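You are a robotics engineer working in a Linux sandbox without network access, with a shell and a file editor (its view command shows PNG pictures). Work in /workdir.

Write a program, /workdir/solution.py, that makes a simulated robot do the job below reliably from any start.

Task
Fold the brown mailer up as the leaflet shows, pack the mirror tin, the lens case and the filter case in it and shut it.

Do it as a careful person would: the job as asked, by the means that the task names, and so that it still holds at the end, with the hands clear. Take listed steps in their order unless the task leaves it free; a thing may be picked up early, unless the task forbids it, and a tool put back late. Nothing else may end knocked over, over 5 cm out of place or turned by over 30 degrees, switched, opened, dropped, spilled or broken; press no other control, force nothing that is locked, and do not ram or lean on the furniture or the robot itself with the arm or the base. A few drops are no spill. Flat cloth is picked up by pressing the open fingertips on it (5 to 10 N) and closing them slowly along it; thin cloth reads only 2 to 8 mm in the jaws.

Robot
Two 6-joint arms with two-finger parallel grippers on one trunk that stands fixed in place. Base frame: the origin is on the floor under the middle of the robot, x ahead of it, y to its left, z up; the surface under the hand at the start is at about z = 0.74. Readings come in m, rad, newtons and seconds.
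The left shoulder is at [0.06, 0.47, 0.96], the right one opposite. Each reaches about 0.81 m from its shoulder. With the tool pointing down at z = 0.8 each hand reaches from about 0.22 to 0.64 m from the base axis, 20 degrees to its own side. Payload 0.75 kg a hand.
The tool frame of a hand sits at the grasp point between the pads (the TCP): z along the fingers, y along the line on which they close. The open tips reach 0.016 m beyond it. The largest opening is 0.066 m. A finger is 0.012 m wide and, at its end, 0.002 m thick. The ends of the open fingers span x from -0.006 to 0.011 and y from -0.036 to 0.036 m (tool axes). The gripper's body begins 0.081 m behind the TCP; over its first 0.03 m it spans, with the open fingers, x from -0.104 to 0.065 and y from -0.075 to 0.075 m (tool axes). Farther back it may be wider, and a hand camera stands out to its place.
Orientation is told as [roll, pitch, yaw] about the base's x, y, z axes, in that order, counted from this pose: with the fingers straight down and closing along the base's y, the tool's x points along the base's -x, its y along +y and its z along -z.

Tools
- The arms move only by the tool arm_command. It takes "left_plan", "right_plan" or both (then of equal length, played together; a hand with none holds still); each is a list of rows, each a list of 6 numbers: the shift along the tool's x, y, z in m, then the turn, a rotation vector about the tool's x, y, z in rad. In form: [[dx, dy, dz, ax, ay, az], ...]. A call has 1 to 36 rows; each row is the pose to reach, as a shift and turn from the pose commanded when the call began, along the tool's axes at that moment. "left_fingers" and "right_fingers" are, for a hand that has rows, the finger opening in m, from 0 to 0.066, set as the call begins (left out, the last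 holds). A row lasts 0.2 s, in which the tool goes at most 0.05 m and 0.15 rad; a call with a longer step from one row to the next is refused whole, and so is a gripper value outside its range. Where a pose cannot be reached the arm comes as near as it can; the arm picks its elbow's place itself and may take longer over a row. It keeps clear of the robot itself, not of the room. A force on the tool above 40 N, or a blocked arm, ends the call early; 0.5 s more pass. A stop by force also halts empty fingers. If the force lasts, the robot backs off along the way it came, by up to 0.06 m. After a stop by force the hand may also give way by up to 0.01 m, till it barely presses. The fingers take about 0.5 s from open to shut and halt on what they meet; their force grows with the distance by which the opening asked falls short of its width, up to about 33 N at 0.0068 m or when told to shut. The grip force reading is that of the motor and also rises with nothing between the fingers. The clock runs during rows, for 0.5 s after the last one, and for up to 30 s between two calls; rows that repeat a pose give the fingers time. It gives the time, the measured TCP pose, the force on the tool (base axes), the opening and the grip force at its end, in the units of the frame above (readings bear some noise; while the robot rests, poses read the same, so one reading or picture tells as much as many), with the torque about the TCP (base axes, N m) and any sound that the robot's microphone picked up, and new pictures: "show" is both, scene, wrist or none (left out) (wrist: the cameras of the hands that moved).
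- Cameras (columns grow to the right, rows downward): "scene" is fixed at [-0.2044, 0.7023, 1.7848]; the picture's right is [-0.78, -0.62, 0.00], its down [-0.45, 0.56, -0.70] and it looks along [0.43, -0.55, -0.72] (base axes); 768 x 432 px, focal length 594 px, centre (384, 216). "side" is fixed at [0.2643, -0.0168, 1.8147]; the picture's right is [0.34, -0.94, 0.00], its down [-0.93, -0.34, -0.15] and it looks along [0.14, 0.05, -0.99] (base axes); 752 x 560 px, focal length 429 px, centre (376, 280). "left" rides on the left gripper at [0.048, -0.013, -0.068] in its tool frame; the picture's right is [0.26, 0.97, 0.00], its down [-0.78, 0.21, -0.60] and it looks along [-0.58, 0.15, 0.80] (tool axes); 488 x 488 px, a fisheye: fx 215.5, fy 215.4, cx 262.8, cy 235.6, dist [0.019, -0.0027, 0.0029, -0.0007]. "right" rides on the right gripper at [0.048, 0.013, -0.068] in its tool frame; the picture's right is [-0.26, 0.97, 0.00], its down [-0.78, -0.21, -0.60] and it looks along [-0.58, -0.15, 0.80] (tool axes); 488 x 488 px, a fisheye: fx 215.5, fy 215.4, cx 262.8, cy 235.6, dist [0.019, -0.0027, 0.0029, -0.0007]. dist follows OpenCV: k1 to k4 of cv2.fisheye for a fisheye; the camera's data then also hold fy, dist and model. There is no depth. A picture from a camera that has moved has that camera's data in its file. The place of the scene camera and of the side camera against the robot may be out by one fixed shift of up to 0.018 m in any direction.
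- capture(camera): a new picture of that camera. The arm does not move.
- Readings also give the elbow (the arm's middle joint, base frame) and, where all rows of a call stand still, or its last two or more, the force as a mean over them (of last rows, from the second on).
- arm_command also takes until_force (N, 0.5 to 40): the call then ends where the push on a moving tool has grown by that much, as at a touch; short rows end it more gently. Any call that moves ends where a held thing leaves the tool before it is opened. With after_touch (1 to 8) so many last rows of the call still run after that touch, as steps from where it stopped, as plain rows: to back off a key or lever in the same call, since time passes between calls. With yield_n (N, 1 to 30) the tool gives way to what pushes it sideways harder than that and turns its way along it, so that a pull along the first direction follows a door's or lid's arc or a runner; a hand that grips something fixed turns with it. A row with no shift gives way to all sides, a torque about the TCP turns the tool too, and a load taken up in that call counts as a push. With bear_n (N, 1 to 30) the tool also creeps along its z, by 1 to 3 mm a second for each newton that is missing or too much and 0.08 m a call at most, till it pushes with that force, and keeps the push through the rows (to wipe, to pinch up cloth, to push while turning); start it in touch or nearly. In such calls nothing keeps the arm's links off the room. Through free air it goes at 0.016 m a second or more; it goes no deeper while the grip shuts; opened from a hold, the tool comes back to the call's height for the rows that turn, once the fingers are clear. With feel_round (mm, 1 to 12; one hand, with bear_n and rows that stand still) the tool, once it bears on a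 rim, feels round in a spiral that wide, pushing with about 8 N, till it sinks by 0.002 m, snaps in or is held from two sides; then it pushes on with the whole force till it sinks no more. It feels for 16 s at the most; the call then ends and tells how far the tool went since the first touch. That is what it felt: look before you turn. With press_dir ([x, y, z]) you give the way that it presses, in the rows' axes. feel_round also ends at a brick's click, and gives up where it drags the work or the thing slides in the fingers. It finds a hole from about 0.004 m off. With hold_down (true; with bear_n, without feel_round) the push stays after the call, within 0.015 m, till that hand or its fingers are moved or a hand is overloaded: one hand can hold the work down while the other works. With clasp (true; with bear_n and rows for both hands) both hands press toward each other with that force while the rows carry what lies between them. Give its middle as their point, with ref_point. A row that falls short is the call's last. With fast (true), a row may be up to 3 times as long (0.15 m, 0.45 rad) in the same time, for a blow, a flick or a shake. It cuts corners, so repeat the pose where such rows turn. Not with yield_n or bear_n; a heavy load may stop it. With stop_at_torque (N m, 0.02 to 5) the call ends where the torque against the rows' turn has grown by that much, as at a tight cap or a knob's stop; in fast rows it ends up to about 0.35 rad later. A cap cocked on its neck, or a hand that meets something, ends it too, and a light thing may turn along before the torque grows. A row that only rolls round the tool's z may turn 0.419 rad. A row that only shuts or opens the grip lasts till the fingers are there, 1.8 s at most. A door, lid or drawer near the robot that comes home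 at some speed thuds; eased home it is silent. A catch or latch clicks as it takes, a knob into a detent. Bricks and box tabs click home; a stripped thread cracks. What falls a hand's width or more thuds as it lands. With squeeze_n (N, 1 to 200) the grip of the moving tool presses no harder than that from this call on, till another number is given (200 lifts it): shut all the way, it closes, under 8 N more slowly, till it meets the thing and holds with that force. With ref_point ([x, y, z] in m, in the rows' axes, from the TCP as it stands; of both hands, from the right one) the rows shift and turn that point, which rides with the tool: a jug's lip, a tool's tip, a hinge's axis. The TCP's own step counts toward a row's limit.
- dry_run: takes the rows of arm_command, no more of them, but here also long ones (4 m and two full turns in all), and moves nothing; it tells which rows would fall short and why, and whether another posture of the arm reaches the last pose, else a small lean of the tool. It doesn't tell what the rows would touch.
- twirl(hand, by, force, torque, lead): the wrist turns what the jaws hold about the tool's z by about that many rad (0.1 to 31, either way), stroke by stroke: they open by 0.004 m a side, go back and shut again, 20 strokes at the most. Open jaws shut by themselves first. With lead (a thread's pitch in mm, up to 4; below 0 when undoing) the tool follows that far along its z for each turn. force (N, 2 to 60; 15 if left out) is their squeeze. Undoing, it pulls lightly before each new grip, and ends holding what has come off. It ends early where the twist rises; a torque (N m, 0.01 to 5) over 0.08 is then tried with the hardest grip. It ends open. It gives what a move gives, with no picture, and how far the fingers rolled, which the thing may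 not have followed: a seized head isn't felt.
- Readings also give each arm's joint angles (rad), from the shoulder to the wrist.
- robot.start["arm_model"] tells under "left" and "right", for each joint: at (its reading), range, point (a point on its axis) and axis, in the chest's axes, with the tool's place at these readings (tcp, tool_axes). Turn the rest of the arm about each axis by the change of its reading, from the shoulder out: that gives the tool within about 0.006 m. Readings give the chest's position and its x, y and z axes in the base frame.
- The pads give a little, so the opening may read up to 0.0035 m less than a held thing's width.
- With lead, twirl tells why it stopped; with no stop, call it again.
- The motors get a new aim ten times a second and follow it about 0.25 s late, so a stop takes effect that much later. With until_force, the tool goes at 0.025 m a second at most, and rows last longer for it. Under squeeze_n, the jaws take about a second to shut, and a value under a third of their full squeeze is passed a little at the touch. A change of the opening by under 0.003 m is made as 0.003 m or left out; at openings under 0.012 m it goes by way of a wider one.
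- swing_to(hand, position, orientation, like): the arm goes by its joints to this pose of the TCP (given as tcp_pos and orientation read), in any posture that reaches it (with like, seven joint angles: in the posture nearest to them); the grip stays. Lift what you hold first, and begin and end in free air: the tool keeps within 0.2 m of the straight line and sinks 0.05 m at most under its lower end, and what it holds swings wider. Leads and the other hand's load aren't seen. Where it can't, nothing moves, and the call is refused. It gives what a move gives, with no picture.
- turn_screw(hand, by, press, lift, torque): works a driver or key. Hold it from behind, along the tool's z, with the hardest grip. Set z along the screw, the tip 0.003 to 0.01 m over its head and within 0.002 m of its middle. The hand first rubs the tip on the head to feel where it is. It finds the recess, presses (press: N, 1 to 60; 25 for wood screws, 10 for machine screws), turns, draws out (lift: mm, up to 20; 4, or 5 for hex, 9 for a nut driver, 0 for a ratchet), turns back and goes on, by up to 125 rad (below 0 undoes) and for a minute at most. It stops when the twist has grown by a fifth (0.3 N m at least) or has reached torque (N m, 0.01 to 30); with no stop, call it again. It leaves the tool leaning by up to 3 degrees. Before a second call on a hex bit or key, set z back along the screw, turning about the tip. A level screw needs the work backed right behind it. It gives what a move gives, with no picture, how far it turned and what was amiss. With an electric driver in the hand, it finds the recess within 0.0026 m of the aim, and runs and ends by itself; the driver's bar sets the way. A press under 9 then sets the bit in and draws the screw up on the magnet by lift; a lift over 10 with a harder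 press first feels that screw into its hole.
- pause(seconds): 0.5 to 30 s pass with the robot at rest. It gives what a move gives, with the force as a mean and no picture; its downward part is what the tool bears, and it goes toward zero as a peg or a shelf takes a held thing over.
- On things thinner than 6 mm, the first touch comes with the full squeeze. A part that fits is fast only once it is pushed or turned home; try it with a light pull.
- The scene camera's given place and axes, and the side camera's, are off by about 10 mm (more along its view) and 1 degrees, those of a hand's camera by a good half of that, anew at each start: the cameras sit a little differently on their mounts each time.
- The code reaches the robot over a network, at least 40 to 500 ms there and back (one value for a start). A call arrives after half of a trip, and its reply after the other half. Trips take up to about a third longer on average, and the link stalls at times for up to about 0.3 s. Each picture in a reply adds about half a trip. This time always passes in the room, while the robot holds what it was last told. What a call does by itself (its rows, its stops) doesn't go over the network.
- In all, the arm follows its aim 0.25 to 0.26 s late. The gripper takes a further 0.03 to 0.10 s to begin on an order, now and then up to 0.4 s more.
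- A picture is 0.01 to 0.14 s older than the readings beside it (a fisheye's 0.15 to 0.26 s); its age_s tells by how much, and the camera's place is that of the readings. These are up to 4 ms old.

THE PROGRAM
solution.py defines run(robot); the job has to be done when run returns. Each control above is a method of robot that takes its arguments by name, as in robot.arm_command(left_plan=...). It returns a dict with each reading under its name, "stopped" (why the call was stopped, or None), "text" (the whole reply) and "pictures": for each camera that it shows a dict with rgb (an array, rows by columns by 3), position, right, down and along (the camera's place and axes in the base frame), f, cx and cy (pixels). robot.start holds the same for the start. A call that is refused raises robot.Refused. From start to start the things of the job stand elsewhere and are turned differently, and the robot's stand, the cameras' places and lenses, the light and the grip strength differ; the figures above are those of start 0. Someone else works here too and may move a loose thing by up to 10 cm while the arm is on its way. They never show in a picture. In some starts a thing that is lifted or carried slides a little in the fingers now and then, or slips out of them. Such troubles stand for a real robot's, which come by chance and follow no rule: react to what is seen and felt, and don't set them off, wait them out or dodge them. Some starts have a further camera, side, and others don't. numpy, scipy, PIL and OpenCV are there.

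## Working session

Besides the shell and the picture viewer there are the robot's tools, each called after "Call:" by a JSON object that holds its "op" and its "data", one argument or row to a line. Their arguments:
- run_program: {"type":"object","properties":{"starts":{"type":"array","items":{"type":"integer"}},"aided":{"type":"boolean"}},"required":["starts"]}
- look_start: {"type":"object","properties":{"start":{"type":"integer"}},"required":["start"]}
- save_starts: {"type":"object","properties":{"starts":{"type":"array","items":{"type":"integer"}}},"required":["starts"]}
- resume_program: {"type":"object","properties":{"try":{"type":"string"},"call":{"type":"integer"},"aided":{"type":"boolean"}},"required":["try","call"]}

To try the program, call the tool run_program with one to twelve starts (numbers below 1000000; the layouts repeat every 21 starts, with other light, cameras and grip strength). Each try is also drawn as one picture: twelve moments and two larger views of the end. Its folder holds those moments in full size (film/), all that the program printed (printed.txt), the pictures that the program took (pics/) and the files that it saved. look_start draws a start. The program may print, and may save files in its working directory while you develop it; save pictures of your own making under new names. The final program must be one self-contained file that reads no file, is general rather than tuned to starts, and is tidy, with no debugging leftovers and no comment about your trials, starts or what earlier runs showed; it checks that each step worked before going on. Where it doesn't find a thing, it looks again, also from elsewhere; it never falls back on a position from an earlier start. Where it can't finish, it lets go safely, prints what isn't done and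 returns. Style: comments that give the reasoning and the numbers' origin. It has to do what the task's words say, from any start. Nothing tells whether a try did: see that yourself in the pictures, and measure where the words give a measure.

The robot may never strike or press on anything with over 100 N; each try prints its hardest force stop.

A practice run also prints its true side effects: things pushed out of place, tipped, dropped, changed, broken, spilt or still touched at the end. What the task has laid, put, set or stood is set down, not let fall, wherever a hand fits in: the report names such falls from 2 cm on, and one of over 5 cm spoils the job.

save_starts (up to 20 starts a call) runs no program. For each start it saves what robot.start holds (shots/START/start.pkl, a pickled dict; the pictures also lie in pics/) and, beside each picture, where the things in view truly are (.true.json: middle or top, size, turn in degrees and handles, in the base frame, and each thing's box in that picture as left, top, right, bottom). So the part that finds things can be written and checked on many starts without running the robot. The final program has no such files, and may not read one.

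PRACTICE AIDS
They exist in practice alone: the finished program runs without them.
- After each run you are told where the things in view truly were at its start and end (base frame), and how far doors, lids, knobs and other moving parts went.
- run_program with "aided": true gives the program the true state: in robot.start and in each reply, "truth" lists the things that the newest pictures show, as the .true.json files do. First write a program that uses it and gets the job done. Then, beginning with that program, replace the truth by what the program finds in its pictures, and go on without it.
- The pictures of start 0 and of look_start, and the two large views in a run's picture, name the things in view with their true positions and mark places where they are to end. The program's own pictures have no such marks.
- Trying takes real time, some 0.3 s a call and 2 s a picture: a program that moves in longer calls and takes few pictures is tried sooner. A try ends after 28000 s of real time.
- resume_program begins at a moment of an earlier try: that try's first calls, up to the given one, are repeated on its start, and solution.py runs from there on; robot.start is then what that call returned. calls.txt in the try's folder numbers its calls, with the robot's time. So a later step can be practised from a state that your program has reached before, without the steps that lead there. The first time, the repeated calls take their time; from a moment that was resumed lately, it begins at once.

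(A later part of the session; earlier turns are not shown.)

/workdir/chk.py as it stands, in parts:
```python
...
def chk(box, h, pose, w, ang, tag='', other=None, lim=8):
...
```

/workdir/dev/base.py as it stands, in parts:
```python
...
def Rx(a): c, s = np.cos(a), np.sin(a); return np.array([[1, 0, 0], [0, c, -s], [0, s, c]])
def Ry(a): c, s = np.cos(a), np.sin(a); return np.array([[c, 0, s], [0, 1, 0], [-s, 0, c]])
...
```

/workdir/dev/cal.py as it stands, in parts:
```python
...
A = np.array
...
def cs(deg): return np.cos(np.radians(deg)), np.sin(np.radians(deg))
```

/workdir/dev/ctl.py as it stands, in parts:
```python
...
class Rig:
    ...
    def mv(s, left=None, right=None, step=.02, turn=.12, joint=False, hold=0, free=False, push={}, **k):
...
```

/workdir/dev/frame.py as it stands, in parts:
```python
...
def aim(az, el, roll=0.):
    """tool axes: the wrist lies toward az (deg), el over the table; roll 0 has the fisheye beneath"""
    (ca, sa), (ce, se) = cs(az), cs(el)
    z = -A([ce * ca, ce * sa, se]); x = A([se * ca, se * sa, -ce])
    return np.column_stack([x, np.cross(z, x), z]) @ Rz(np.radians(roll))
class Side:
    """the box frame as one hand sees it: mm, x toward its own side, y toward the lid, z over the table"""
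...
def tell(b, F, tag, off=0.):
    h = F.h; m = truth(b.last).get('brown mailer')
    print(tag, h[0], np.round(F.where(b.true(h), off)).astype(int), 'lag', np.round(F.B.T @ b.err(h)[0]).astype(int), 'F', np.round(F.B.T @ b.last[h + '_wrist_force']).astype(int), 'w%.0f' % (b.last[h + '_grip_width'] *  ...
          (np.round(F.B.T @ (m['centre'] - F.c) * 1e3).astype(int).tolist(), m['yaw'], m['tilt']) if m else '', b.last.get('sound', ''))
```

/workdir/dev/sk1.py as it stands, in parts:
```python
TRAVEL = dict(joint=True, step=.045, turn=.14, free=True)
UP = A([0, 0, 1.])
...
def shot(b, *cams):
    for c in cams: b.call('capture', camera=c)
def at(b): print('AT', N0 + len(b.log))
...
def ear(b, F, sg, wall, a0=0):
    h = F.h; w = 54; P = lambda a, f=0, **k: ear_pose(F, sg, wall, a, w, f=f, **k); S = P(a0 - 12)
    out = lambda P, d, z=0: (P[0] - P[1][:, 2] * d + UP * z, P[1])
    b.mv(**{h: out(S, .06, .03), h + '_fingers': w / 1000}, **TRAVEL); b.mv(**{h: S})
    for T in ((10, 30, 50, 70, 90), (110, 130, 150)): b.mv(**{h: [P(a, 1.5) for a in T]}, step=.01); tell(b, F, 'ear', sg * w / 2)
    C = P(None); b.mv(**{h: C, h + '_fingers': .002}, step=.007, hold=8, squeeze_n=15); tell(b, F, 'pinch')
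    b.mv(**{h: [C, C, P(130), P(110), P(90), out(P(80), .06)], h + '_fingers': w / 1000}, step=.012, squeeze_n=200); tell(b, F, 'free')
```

Call:
{"op": "resume_program", "data": {
  "try": "027_start9",
  "call": 112,
  "aided": true
}}

```text
start 9: the program ran to its end; ended at 296 s after 41 calls; force stops 0; side effects: none; picture: runs/028_start9/film.png
truly, at the start (base frame, m): brown mailer middle [0.367, 0.065, 0.741], turned -97.0 degrees; mirror tin middle [0.365, 0.356, 0.748], turned 42.0 degrees; brown mailer inside top [0.371, 0.064, 0.743], turned -97.0 degrees; lens case middle [0.554, 0.258, 0.748], turned -77.0 degrees; filter case middle [0.257, -0.204, 0.748], turned 59.0 degrees; brown mailer right wall top middle [0.349, -0.089, 0.741], turned to -0.0 degrees (shut 90.0, open 0.0); brown mailer right outer wall middle [0.352, -0.057, 0.741], turned to -0.0 degrees (shut 90.0, open 0.0); brown mailer right inner wall middle [0.345, -0.12, 0.741], turned to -0.0 degrees (shut 90.0, open 0.0); brown mailer right front ear middle [0.275, -0.037, 0.741], turned to -0.0 degrees (shut 90.0, open 0.0); brown mailer right back ear middle [0.432, -0.056, 0.741], turned to 0.0 degrees (shut 90.0, open 0.0); brown mailer right lid wing middle [0.513, -0.056, 0.741], turned to 0.0 degrees (shut 90.0, open 0.0); brown mailer front wall middle [0.287, 0.074, 0.741], turned to 0.0 degrees (shut 90.0, open 0.0); brown mailer back wall middle [0.447, 0.055, 0.741], turned to -0.0 degrees (shut 90.0, open 0.0); brown mailer left inner wall middle [0.389, 0.25, 0.741], turned to -0.0 degrees (shut 90.0, open 0.0); brown mailer left wall top middle [0.385, 0.219, 0.741], turned to -0.0 degrees (shut 90.0, open 0.0); brown mailer lid middle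 [0.525, 0.046, 0.741], turned to -0.0 degrees (shut 90.0, open 0.0)
truly, at the end (base frame, m): brown mailer middle [0.376, -0.002, 0.741], turned -88.0 degrees; mirror tin middle [0.365, 0.356, 0.748], turned 42.0 degrees; brown mailer inside top [0.38, -0.001, 0.743], turned -88.0 degrees; lens case middle [0.554, 0.258, 0.748], turned -77.0 degrees; filter case middle [0.362, -0.379, 0.748], turned 21.0 degrees; brown mailer left inner wall middle [0.37, 0.185, 0.742], turned to 0.5 degrees (shut 90.0, open 0.0); brown mailer right inner wall middle [0.381, -0.188, 0.742], turned to 0.0 degrees (shut 90.0, open 0.0); brown mailer left wall top middle [0.371, 0.153, 0.742], turned to 0.3 degrees (shut 90.0, open 0.0); brown mailer right wall top middle [0.38, -0.156, 0.742], turned to 0.1 degrees (shut 90.0, open 0.0); brown mailer left lid wing middle [0.453, 0.104, 0.846], turned to 0.2 degrees (shut 90.0, open 0.0); acetone dropper middle [0.265, -0.502, 0.785], turned -90.0 degrees; brown mailer right lid wing middle [0.454, -0.101, 0.847], turned to 15.7 degrees (shut 90.0, open 0.0); brown mailer right front ear middle [0.346, -0.093, 0.772], turned to 89.1 degrees (shut 90.0, open 0.0); brown mailer left front ear middle [0.34, 0.088, 0.772], turned to 88.8 degrees (shut 90.0, open 0.0); brown mailer left outer wall middle [0.372, 0.121, 0.742], turned to 0.0 degrees (shut 90.0, open 0.0); brown mailer right outer wall middle [0.379, -0.124, 0.742], turned to 0.0 degrees (shut 90.0, open 0.0)
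truly, parts that move: brown mailer right wall top turns from 90 (shut) to 0 (open) degrees: -0 at the start, -0 to 0.2 on the way, 0.1 at the end; brown mailer right outer wall turns from 90 (shut) to 0 (open) degrees: -0 at the start, -0 to 0.4 on the way, 0 at the end; brown mailer right inner wall turns from 90 (shut) to 0 (open) degrees: -0 at the start, -0 to -0 on the way, 0 at the end; brown mailer right front ear turns from 90 (shut) to 0 (open) degrees: -0 at the start, -17.3 to 172 on the way, 89.1 at the end; brown mailer right back ear turns from 90 (shut) to 0 (open) degrees: 0 at the start, -1 to 172 on the way, 88.7 at the end; brown mailer right lid wing turns from 90 (shut) to 0 (open) degrees: 0 at the start, 0 to 15.8 on the way, 15.7 at the end; brown mailer front wall turns from 90 (shut) to 0 (open) degrees: 0 at the start, 0 to 86.3 on the way, 82.6 at the end; brown mailer back wall turns from 90 (shut) to 0 (open) degrees: -0 at the start, -0 to 78.4 on the way, 72.9 at the end
hold l [ 21 -14   4] lag [-1 -1 -1] F [ 7 -3 21] w30 bw=78 fw=84 lbe=-1 lfe=-17 l=5 rbe=-1 rfe=-17 ([-1, 1, 1], -88.0, 0) 
ear r [ 92 -20  28] lag [-1  1  1] F [ 4 -3  2] w54 bw=78 fw=85 lbe=-1 lfe=-17 l=5 rbe=-1 rfe=98 ([1, 1, 3], -88.0, 0) 
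ear r [ 62 -37  24] lag [ 0  0 -1] F [1 1 2] w54 bw=78 fw=82 lbe=-1 lfe=-17 l=5 rbe=-1 rfe=154 ([1, 1, 3], -88.0, 0) 
pinch r [ 62 -51  23] lag [-1  1 -1] F [ 7 -5  4] w7 bw=78 fw=85 lbe=-1 lfe=-17 l=5 rbe=-1 rfe=172 ([1, 2, 3], -88.0, 0) 
free r [141 -51  66] lag [ 0  0 -3] F [-3  3 -4] w54 bw=78 fw=82 lbe=-1 lfe=-17 l=5 rbe=-1 rfe=89 ([1, 2, 3], -88.0, 0) 
ear r [91 28 42] lag [ 0  0 -3] F [ 3 -4  2] w54 bw=78 fw=82 lbe=-1 lfe=-17 rbe=100 rfe=89 rlw=16 ([1, 2, 3], -88.0, 0) 
ear r [62 44 41] lag [0 1 0] F [ 3 -4  2] w54 bw=69 fw=82 lbe=-1 lfe=-17 l=4 rbe=149 rfe=89 rlw=16 ([2, 2, 3], -88.0, 0) 
pinch r [62 59 34] lag [-1  0 -2] F [-2  4  0] w6 bw=75 fw=82 lbe=-1 lfe=-17 l=4 rbe=172 rfe=89 rlw=16 ([2, 2, 3], -88.0, 0) 
free r [150  61  61] lag [-1  0 -2] F [-3  4 -3] w54 bw=73 fw=82 lbe=-1 lfe=-17 rbe=89 rfe=89 rlw=16 ([2, 2, 3], -88.0, 0) 
end r [298 -89 192] lag [1 1 0] F [-1  4  0] w54 lfe=-17 rfe=89 rlw=16 ([-3, -1, 3], -88.0, 0) 
AT 132
hold r [ 22 -14   3] lag [ 0 -1 -2] F [ 5 -3 18] w30 bw=73 fw=82 lbe=-1 lfe=-17 l=4 rbe=89 rfe=89 rlw=16 ([0, 0, 1], -88.0, 0) 
ear l [ 90 -20  27] lag [-2  1  0] F [ 4 -3  2] w54 bw=73 fw=86 lbe=-1 lfe=98 l=4 rbe=89 rfe=89 ([0, 0, 1], -88.0, 0) 
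ear l [ 59 -35  25] lag [-3  1  0] F [3 0 3] w54 bw=73 fw=80 lbe=-1 lfe=151 l=4 rbe=89 rfe=89 ([0, 0, 1], -88.0, 0) 
pinch l [ 61 -51  23] lag [-2  1  0] F [ 6 -3  5] w7 bw=73 fw=86 lbe=-1 lfe=172 l=4 rbe=89 rfe=89 ([0, 0, 1], -88.0, 0) 
free l [140 -51  68] lag [-1  0 -1] F [-2  2 -2] w54 bw=73 fw=83 lbe=-1 lfe=89 l=4 rbe=89 rfe=89 ([0, 0, 1], -88.0, 0) 
ear l [91 28 44] lag [-1  0 -1] F [ 3 -2  2] w54 bw=78 fw=83 lbe=98 lfe=89 rbe=89 rfe=89 ([0, 0, 1], -88.0, 0) 
ear l [62 44 42] lag [0 1 1] F [ 2 -5  3] w54 bw=68 fw=83 lbe=147 lfe=89 l=4 rbe=89 rfe=89 ([0, 0, 1], -88.0, 0) 
pinch l [63 58 37] lag [ 0 -1  0] F [-3  5  0] w6 bw=76 fw=83 lbe=172 lfe=89 l=3 rbe=89 rfe=89 ([0, 0, 1], -88.0, 0) 
free l [152  61  61] lag [ 0 -1 -2] F [-1  4 -3] w54 bw=73 fw=83 lbe=88 lfe=89 rbe=89 rfe=89 ([0, 0, 1], -88.0, 0) 
end l [300 -69 189] lag [ 0  0 -1] F [-2  4 -1] w54 lfe=89 rfe=89 rlw=16 ([-5, -3, 1], -88.0, 0) 
AT 152
```

```bash
cd /workdir
cat >> dev/sk1.py <<'EOF'
def side_pose(F, t, be, el, w, f=0., r=45., out=0.):
    """the inner finger's tip on the inner wall: outer wall at t, the inner one bent on by be"""
    top = be * np.interp(be, (45, 180), (.15, .5)); d = lambda a: A(cs(a))
    p = A([93.4, 1.5]) + 57.9 * d(t) + 7.1 * d(t + top) + r * d(t + be) + (np.interp(t + be, (13, 75, 130, 170), (7, 3.7, 3.7, 1.5)) + out) * d(t + be - 90)
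    n = d(t + be + 90)
    return F([p[0], -15, p[1]], Rx(np.radians(np.interp(t, (0, 60), (0, 12)))) @ aim(0, el, 90), w / 2, f * A([n[0], 0, n[1]]))
def side_up(b, F):
    h = F.h; P = lambda *a, **k: side_pose(F, *a, **k); S = F([221, -15, 3.5], aim(0, 50, 90))
    b.mv(**{h: (S[0] + .07 * UP, S[1]), h + '_fingers': 0.}, **TRAVEL); b.mv(**{h: S}, step=.02); tell(b, F, 'down')
    b.mv(**{h: [F([209, -15, 3.5], aim(0, 50, 90)), F([204, -15, 14], aim(0, 50, 90), 0, [-2, 0, 1]), P(0, 45, 50, 0, 2)]}, step=.006); tell(b, F, 'bend')
    b.mv(**{h: [P(t, 45, el, 0, 2) for t, el in ((8, 50), (16, 50), (26, 52), (36, 58), (47, 66), (58, 75))]}, step=.01); tell(b, F, 'lift')
    b.mv(**{h: P(74, 45, 78, 54, 2), h + '_fingers': .054}, hold=1); tell(b, F, 'open', 27)
    b.mv(**{h: [P(t, be, el, 54, 2.5, r=43) for t, be, el in ((84, 45, 78), (91, 50, 78), (91, 65, 76), (91, 82, 74), (91, 100, 76))]}, step=.008); tell(b, F, 'over', 27); shot(b, h); at(b)
    for be, el, w in ((115, 80, 50), (130, 84, 44), (145, 87, 36), (160, 90, 26), (172, 90, 17)):
        b.mv(**{h: P(91, be, el, w, 2, r=41), h + '_fingers': w / 1000}, step=.008, hold=1); tell(b, F, 'roll', w / 2)
    shot(b, h); C = F([89.9, -15, 20], Rx(.2) @ aim(0, 90, 90))
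    b.mv(**{h: C, h + '_fingers': 0.}, hold=5); tell(b, F, 'pinch'); at(b)
    b.mv(**{h: C, h + '_fingers': .03}, hold=3); tell(b, F, 'let go'); b.mv(**{h: (C[0] + .08 * UP, C[1])}); tell(b, F, 'up')
EOF
cat > t17.py <<'EOF'
exec(open('chk.py').read()); exec(open('dev/sk1.py').read())
box=[.38,0,-np.pi/2]; F=Side(box,'right'); G=Side(box,'left')
H=G([45,-13,5],aim(0,56,0)); base=dict(back=75,lid=4,wingR=16,front=84,fearR=89,bearR=89,fearL=89,bearL=89)
for t in (2,-35): chk(box,'right',F([152.7,-25,3],Ry(np.radians(t))@aim(0,90,-90),-33),66,base,t)
for t,be,el,w in ((0,45,50,0),(36,45,58,0),(74,45,78,54),(91,65,76,54),(91,100,76,54),(91,130,84,44),(91,160,90,26),(91,180,90,10)):
    top=be*np.interp(be,(45,180),(.15,.5)); ang=dict(base,outerR=t,topR=top,innerR=be-top); P=side_pose(F,t,be,el,w,r=42)
    chk(box,'right',P,w,ang,(t,be),(H,30),lim=6)
EOF
python3 t17.py
```

```text
2 [ 0.8  0.5  1.9  0.   0.7 -2.4] f+/table 1, f-/table 3
-35 [ 1.   0.8  1.4 -0.3  1.5 -2.1] f-/table 2, f-/front -1@76, f-/fearR -1@66, rail/front -0@97
(0, 45) [ 0.4  0.5  2.1  1.3  0.6 -0.8] f+/innerR -1@8, f-/innerR 4@-0, hands 218
(36, 45) [ 0.6  0.3  2.1  0.9  0.5 -0.2] f+/innerR 0@-0, f-/innerR 2@0, hands 169
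(74, 45) [ 0.9  0.4  1.8 -0.   0.7  0.9] f+/innerR 0@0, hands 97
(91, 65) [ 0.9  0.5  1.7 -0.   0.6  0.9] f+/innerR -1@0, hands 58
(91, 100) [ 0.9  0.5  1.7 -0.   0.6  0.9] f+/innerR -1@0, f-/outerR 6@-0, hands 45
(91, 130) [ 1.   0.6  1.6 -0.2  0.7  1.1] f+/innerR -1@0, f-/fearR 6@0, f-/outerR 4@-0, hands 34
(91, 160) [ 1.   0.7  1.6 -0.2  0.8  1.1] f+/innerR -0@0, f-/fearR 4@-0, f-/outerR 2@0, hands 30
(91, 180) [ 1.   0.7  1.6 -0.2  0.8  1.1] f+/fearR 5@0, f+/topR 4@38, f+/innerR -0@-0, f-/fearR 2@-0, f-/outerR -0@0, f-/topR 6@38, hands 37
```

```bash
cd /workdir && ls && ls dev && wc -l dev/*.py && cat mk.py
```

```text
calib003.pkl
chk.py
dev
geom0.py
jl.py
lg.py
mk.py
mont.py
pics
runs
shots
showtruth.py
solution.py
start0
t1.py
t10.py
t11.py
t12.py
t13.py
t14.py
t15.py
t16.py
t17.py
t18.py
t2.py
t3.py
t4.py
t5.py
t6.py
t7.py
t8.py
t9.py
v
base.py
cal.py
cam.py
ctl.py
e.py
e1.py
e10.py
e11.py
e2.py
e3.py
e4.py
e5.py
e6.py
e7.py
e8.py
e9.py
f1.py
flat.py
frame.py
model.py
sk0.py
sk1.py
   96 dev/base.py
   76 dev/cal.py
   24 dev/cam.py
  106 dev/ctl.py
   10 dev/e.py
   20 dev/e1.py
   19 dev/e10.py
    4 dev/e11.py
   19 dev/e2.py
    5 dev/e3.py
   19 dev/e4.py
   10 dev/e5.py
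   18 dev/e6.py
   12 dev/e7.py
   17 dev/e8.py
   13 dev/e9.py
    7 dev/f1.py
   51 dev/flat.py
   21 dev/frame.py
   43 dev/model.py
   49 dev/sk0.py
   70 dev/sk1.py
  709 total
import sys,pickle
# mk.py exp[,exp] [run call]   (call = number in calls.txt)
src=''.join(open(f'dev/{f}.py').read() for f in ('base','cam','flat','cal','ctl','model','frame'))
st=None; n=0
if len(sys.argv)>2:
    L=pickle.load(open(f'runs/{sys.argv[2]}/log.pkl','rb')); n=int(sys.argv[3])
    off=len(open(f'runs/{sys.argv[2]}/calls.txt').readlines())-len(L); assert n>off
    st=L[n-off-1][5]
src+='STATE = pickle.loads(%r)\nN0 = %d\n'%(pickle.dumps(st),n)
open('solution.py','w').write(src+''.join(open(f'dev/{f}.py').read() for f in sys.argv[1].split(',')))
```

```bash
cd /workdir && cat dev/base.py dev/ctl.py dev/frame.py
```

```text
import time, pickle, os
import numpy as np
from scipy.spatial.transform import Rotation as Rot
np.set_printoptions(precision=4, suppress=True, linewidth=200)
R0 = np.diag([-1.0, 1.0, -1.0])
def rot_of(rpy): return Rot.from_euler('xyz', rpy).as_matrix() @ R0
def rpy_of(R): return Rot.from_matrix(R @ R0).as_euler('xyz')
def rv(v): return Rot.from_rotvec(v).as_matrix()
def logR(R): return Rot.from_matrix(R).as_rotvec()
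def unit(v):
    v = np.asarray(v, float); return v / np.linalg.norm(v)
def axes(z, y):
    z = unit(z); y = np.asarray(y, float); y = unit(y - z * (y @ z))
    return np.column_stack([np.cross(y, z), y, z])
class Bot:
    def __init__(s, robot, cmd=None):
        s.r = robot; s.last = robot.start; s.log = []
        s.cmd = cmd or {h: s.pose(h) for h in ('left', 'right')}
    def pose(s, h): return np.array(s.last[h + '_tcp_pos']), rot_of(s.last[h + '_orientation'])
    def call(s, name, **k):
        t = time.time(); r = getattr(s.r, name)(**k)
        if 'left_tcp_pos' in r: s.last = r
        s.log.append((name, k, {a: b for a, b in r.items() if a != 'pictures'}, dict(s.cmd), time.time() - t))
        return r
    def save(s): pickle.dump(s.log, open('log.pkl', 'wb'))
    def go(s, left=None, right=None, step=0.03, turn=0.12, hold=0, **k):
        """left/right: lists of (p, R) waypoints of equal length"""
        W = {h: w if isinstance(w, list) else [w] for h, w in (('left', left), ('right', right)) if w is not None}
        n = len(next(iter(W.values()))); P = {h: [] for h in W}; prev = {h: s.cmd[h] for h in W}
        for i in range(n):
            m = 1
            for h in W:
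                p, R = W[h][i]
                m = max(m, int(np.ceil(np.linalg.norm(p - prev[h][0]) / step - 1e-6)), int(np.ceil(np.linalg.norm(logR(prev[h][1].T @ R)) / turn - 1e-6)))
            for h in W:
                p, R = W[h][i]; p = np.asarray(p, float); w = logR(prev[h][1].T @ R)
                P[h] += [(prev[h][0] + (p - prev[h][0]) * j / m, prev[h][1] @ rv(w * j / m)) for j in range(1, m + 1)]
                prev[h] = (p, R)
        for h in W: P[h] += [P[h][-1]] * hold
        N = len(next(iter(P.values())))
        for h in W:
            Q = [ik(h, *x) for x in P[h]]
            if any(q is None for q in Q): print('UNREACHABLE', h)
            elif min(q[4] for q in Q) < .15 or np.any(np.max(Q, 0) > QHI) or np.any(np.min(Q, 0) < QLO): print('RISKY', h, np.round(np.min(Q, 0), 2), np.round(np.max(Q, 0), 2))
        for a in range(0, N, 36):
            kk = dict(k)
            if a + 36 < N: kk.pop('show', None)
            for h in W:
                p0, Rc = s.cmd[h]
                kk[h + '_plan'] = [[float(x) for x in np.r_[Rc.T @ (p - p0), logR(Rc.T @ R)]] for p, R in P[h][a:a + 36]]
                s.cmd[h] = P[h][a:a + 36][-1]
            r = s.call('arm_command', **kk)
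            odd = [x for x in r['text'].split('\n') if 'short' in x or 'reach' in x]
            if odd: print('SHORT', len(s.log), odd)
            if r['stopped']:
                print('STOPPED', r['stopped']); break
        return r
    def err(s, h):
        p, R = s.pose(h); return (p - s.cmd[h][0]) * 1000, np.degrees(logR(R @ s.cmd[h][1].T))
    def rep(s, h, tag=''):
        e, a = s.err(h)
        print(tag, h, 't=%.1f' % s.last['time_s'], 'p', np.round(s.pose(h)[0] * 1000, 1), 'err', np.round(e, 1), np.round(a, 1), 'F', s.last[h + '_wrist_force'], 'w', s.last[h + '_grip_width'])
def truth(r): return {t['name'].replace('brown mailer ', ''): t for t in r.get('truth', [])} if not isinstance(r.get('truth'), dict) else {t['name'].replace('brown mailer ', ''): t for t in r['truth']['things']}
# ---- kinematics
SH = {'left': np.array([.06, .47, .96]), 'right': np.array([.06, -.47, .96])}
SG = {'left': -1.0, 'right': 1.0}
L1, A1, L2, L3 = 0.30585, 0.1958, 0.3, 0.2
def Rx(a): c, s = np.cos(a), np.sin(a); return np.array([[1, 0, 0], [0, c, -s], [0, s, c]])
def Ry(a): c, s = np.cos(a), np.sin(a); return np.array([[c, 0, s], [0, 1, 0], [-s, 0, c]])
def Rz(a): c, s = np.cos(a), np.sin(a); return np.array([[c, -s, 0], [s, c, 0], [0, 0, 1]])
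RT = np.array([[0, 0, 1.], [0, 1, 0], [-1, 0, 0]])
def fk(h, q):
    """q: six angles"""
    g = SG[h]; R = Rz(g * q[0]); e = SH[h] + R @ Ry(q[1] + A1) @ [0, 0, L1]
    R = R @ Ry(q[1] + q[2] - np.pi / 2); w = e + R[:, 0] * L2
    R = R @ Rx(g * q[3]) @ Ry(q[4]) @ Rx(g * q[5])
    return w + R[:, 0] * L3, R @ RT
def ik(h, p, R, flip=False):
    g = SG[h]; d = p - R[:, 2] * L3 - SH[h]; r = np.hypot(d[0], d[1]); D = np.linalg.norm(d)
    if D > L1 + L2: return None
    az = np.arctan2(d[1], d[0]); a = np.arccos((L1**2 + D * D - L2**2) / (2 * L1 * D)); b = np.arccos((L2**2 + D * D - L1**2) / (2 * L2 * D))
    el = np.arctan2(d[2], r); q1 = np.pi / 2 - el - a - A1; fp = b - el
    M = (Rz(az) @ Ry(fp)).T @ R @ RT.T
    q4 = np.arccos(np.clip(M[0, 0], -1, 1)); q3 = np.arctan2(M[1, 0], -M[2, 0]); q5 = np.arctan2(M[0, 1], M[0, 2])
    if flip: q4 = -q4; q3 -= np.pi * np.sign(q3); q5 -= np.pi * np.sign(q5)
    return np.array([g * az, q1, fp - q1 + np.pi / 2, g * q3, q4, g * q5])
QLO = np.array([-3.054, -1.815, .035, -3.054, -1.83, -3.054]); QHI = np.array([3.054, 1.2217, 3.1067, 3.054, 2.199, 3.054])
def ok(h, p, R, m=0.05):
    q = ik(h, p, R); return q is not None and np.all(q > QLO + m) and np.all(q < QHI - m)
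def joints(r, h): return np.delete(np.array(r[h + '_joint angles']), 2)
def jac(h, q):
    g = SG[h]; R = Rz(g * q[0]); e = SH[h] + R @ Ry(q[1] + A1) @ [0, 0, L1]
    R2 = R @ Ry(q[1] + q[2] - np.pi / 2); w = e + R2[:, 0] * L2
    R3 = R2 @ Rx(g * q[3]); x = (R3 @ Ry(q[4]))[:, 0]
    ax = np.array([[0, 0, g], R[:, 1], R[:, 1], g * R2[:, 0], R3[:, 1], g * x])
    return np.vstack([np.cross(ax, w + x * L3 - np.array([SH[h], SH[h], e, w, w, w])).T, ax.T])
HANDS = ('left', 'right')
STIFF = A([160., 250, 250, 100, 150, 100])
class Arm:
    def __init__(s, h):
        s.h = h; s.x = np.zeros(12); s.cmd = None; s.goal = None; s.side = np.zeros(6); s.bias = np.zeros(6); s.obs = []; s.push = np.zeros(3)
    def slack(s, q):
        """(middle, half width) of the lag of each joint"""
        J = jac(s.h, q); R = fk(s.h, q)[1]
        g = J[2] + np.cross(J[3:].T, -.13 * R[:, 2])[:, 2]
        return s.bias + np.radians(A([0, 0, .33, 0, 0, 0]) - A([0, 3., 0, 6.5, 5.3, 0]) * g), np.radians([.17, .3 + 1.8 * abs(g[1]), .45, .25, .27, .25])
    add = Cal.add
class Rig:
    def __init__(s, robot, state=None):
        s.r = robot; s.last = robot.start; s.log = []; s.arm = {h: Arm(h) for h in HANDS}; s.extra = {}
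        if state:
            for h in HANDS: s.arm[h].__dict__.update(state[h])
            s.extra = state['extra']
    def state(s):
        return pickle.loads(pickle.dumps(dict({h: s.arm[h].__dict__ for h in HANDS}, extra=s.extra)))
    def call(s, name, **k):
        r = getattr(s.r, name)(**k)
        if 'left_tcp_pos' in r: s.last = r
        s.log.append([name, k, {a: b for a, b in r.items() if a != 'pictures'}, {h: s.arm[h].cmd for h in HANDS}, 0, s.state()])
        return r
    def save(s): pickle.dump(s.log, open('log.pkl', 'wb'))
    def q(s, h): return joints(s.last, h)
    def pose(s, h): return np.array(s.last[h + '_tcp_pos']), rot_of(s.last[h + '_orientation'])
    def true(s, h): return fk(h, s.q(h) + s.arm[h].x[:6])
    def err(s, h):
        p, R = s.true(h); g = s.arm[h].goal; return (p - g[0]) * 1000, np.degrees(logR(R @ g[1].T))
    def swing(s, h, p, R):
        a = s.arm[h]; a.cmd = (A(p, float), R); a.goal = fk(h, ik(h, *a.cmd) + a.x[:6])
        return s.call('swing_to', hand=h, position=[float(v) for v in p], orientation=[float(v) for v in rpy_of(R)])
    def path(s, h, w, joint, step, turn):
        a = s.arm[h]; prev = a.goal; out = []
        for p, R, *_ in w:
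            p = A(p, float)
            if joint:
                q0, q1 = ik(h, *prev), ik(h, p, R); f = lambda u, q0=q0, q1=q1: fk(h, q0 + (q1 - q0) * u)
            else:
                f = lambda u, prev=prev, p=p, d=logR(prev[1].T @ R): (prev[0] + (p - prev[0]) * u, prev[1] @ rv(d * u))
            S = [f(u) for u in np.linspace(0, 1, 5)]
            n = max(sum(np.linalg.norm(b[0] - c[0]) for b, c in zip(S, S[1:])) / step, sum(np.linalg.norm(logR(b[1].T @ c[1])) for b, c in zip(S, S[1:])) / turn)
            out.append((f, max(1, int(np.ceil(n - 1e-6))))); prev = (p, R)
        return out
    def mv(s, left=None, right=None, step=.02, turn=.12, joint=False, hold=0, free=False, push={}, **k):
        W = {h: w if isinstance(w, list) else [w] for h, w in zip(HANDS, (left, right)) if w is not None}
        legs = {h: s.path(h, W[h], joint, step, turn) for h in W}; U = {}
        counts = np.max([[n for f, n in legs[h]] for h in W], 0)
        for h in W:
            a = s.arm[h]; q = s.q(h); u = ik(h, *a.cmd); mid, half = a.slack(q); side = np.clip((u + mid - q) / half, -1, 1); U[h] = [u]
            for (f, _), n, w in zip(legs[h], counts, W[h]):
                f0 = a.push; a.push = A(w[2] if len(w) > 2 else push.get(h, (0, 0, 0)), float)
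                for i in range(1, n + 1):
                    q1 = ik(h, *f(i / n))
                    if q1 is None: raise ValueError('out of reach %s %s' % (h, f(i / n)[0]))
                    q1 = q1 - a.x[:6]; side = np.clip(side + (q1 - q) / np.radians(.06), -1, 1); q = q1
                    give = jac(h, q)[:3].T @ (f0 + (a.push - f0) * i / n) / STIFF
                    mid, half = a.slack(q); U[h].append(q - mid + half * side + give)
            Q = A(U[h])
            if Q[:, 4].min() < .12 or np.any(Q.max(0) > QHI) or np.any(Q.min(0) < QLO): print('RISKY', h, np.round(Q.min(0), 2), np.round(Q.max(0), 2))
            a.goal = (A(W[h][-1][0], float), W[h][-1][1]); a.side = side
        P = {h: [] for h in W}
        for i in range(sum(counts)):
            m = 1
            for h in W:
                (p0, Ra), (p1, Rb) = fk(h, U[h][i]), fk(h, U[h][i + 1])
                m = max(m, int(np.ceil(np.linalg.norm(p1 - p0) / .047)), int(np.ceil(np.linalg.norm(logR(Ra.T @ Rb)) / .142)))
            for h in W: P[h] += [fk(h, U[h][i] + (U[h][i + 1] - U[h][i]) * j / m) for j in range(1, m + 1)]
        for h in W: P[h] += [P[h][-1]] * hold
        N = len(P[h])
        for i in range(0, N, 36):
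            kk = dict(k)
            if i + 36 < N: kk.pop('show', None)
            for h in W:
                p0, Rc = s.arm[h].cmd
                kk[h + '_plan'] = [[float(x) for x in np.r_[Rc.T @ (p - p0), logR(Rc.T @ R)]] for p, R in P[h][i:i + 36]]
                s.arm[h].cmd = P[h][i:i + 36][-1]
            r = s.call('arm_command', **kk)
            odd = [x for x in r['text'].split('\n') if 'short' in x or 'reach' in x]
            if odd or r['stopped']: s.save(); raise RuntimeError('%d %s %s' % (len(s.log), odd, r['stopped']))
        if free:
            for h in W:
                a = s.arm[h]; e = s.q(h) + a.x[:6] - ik(h, *a.goal); a.bias += .35 * np.clip(e, -.01, .01) * (abs(a.side) > .99)
            s.log[-1][5] = s.state()
        return r
    def calibrate(s, c0, yaw):
        park = {'left': (A([.3, .38, 1.0]), R0), 'right': (A([.3, -.38, 1.0]), R0)}
        for h in HANDS: s.swing(h, *park[h])
        B = Rz(yaw); c0 = A([c0[0], c0[1], .743])
        for h in ('right', 'left'):
            for az, tilt, roll, d in ((1.0, .2, -1.2, .13), (1.7, .7, -1.2, .13), (1.7, .7, 0, .13), (1.2, .25, 0, .13), (.2, .4, .8, .13)):
                az *= SG[h]; R = Rz(az) @ Ry(-tilt) @ Rz(roll * SG[h]) @ R0
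                p = c0 + [.02, 0, 0] - R[:, 2] * d + R[:, 0] * .02; p[1] += -SG[h] * .04 - c0[1]
                r = s.mv(**{h: (p, R)}, hold=1, show='wrist', joint=True, step=.04, free=True); print(np.round(s.err(h)[0], 1), np.round(np.degrees(s.q(h) + s.arm[h].x[:6] - ik(h, *s.arm[h].goal)), 1))
                c = r['pictures'][h]; p, R = campose(c)
                p1, R1, I = fit_flat(c, B.T @ (p - c0), B.T @ R)
                s.arm[h].add(h, joints(r, h), p, R, c0 + B @ p1, B @ R1); s.arm[h].goal = s.true(h)
            s.mv(**{h: park[h]}, joint=True, step=.04, free=True); print(h, np.round(np.degrees(s.arm[h].x[:6]), 1), np.round(s.arm[h].x[6:9] * 1e3, 1), np.round(np.degrees(s.arm[h].bias), 1))
def box_frame(b):
    T = truth(b.last); m = T['brown mailer']; c = A(m['centre']); yaw = np.radians(m['yaw'])
    return Frame(c, yaw)
def chisel(out, e, k=1):
    """open hand whose lower finger (side -k) points inward (against out, deg in the blank frame) at elevation e"""
    o = np.r_[cs(out), 0]; c, s = cs(e)
    return axes(-o * c - [0, 0, s], k * (-o * s + [0, 0, c]))
OTHER = {'left': 'right', 'right': 'left'}
def aim(az, el, roll=0.):
    """tool axes: the wrist lies toward az (deg), el over the table; roll 0 has the fisheye beneath"""
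    (ca, sa), (ce, se) = cs(az), cs(el)
    z = -A([ce * ca, ce * sa, se]); x = A([se * ca, se * sa, -ce])
    return np.column_stack([x, np.cross(z, x), z]) @ Rz(np.radians(roll))
class Side:
    """the box frame as one hand sees it: mm, x toward its own side, y toward the lid, z over the table"""
    def __init__(s, box, h):
        s.h = h; s.c = A([box[0], box[1], .74]); s.m = SG[h]; s.B = Rz(box[2]) @ np.diag([s.m, 1, 1])
    def __call__(s, p, R, off=0., push=(0, 0, 0)):
        """off: the fingertip meant lies so far along the tool's y"""
        return s.c + s.B @ (A(p, float) - R @ [3.6, off, 16]) / 1000, s.B @ R @ np.diag([1, s.m, 1]), s.B @ A(push, float)
    def where(s, pose, off=0.):
        return s.B.T @ ((pose[0] - s.c) * 1000 + pose[1] @ [3.6, off * s.m, 16])
def true_box(b):
    m = truth(b.last)['brown mailer']; return A([m['centre'][0], m['centre'][1], np.radians(m['yaw'])])
def tell(b, F, tag, off=0.):
    h = F.h; m = truth(b.last).get('brown mailer')
    print(tag, h[0], np.round(F.where(b.true(h), off)).astype(int), 'lag', np.round(F.B.T @ b.err(h)[0]).astype(int), 'F', np.round(F.B.T @ b.last[h + '_wrist_force']).astype(int), 'w%.0f' % (b.last[h + '_grip_width'] * 1e3), angles(b.last),
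          (np.round(F.B.T @ (m['centre'] - F.c) * 1e3).astype(int).tolist(), m['yaw'], m['tilt']) if m else '', b.last.get('sound', ''))
```

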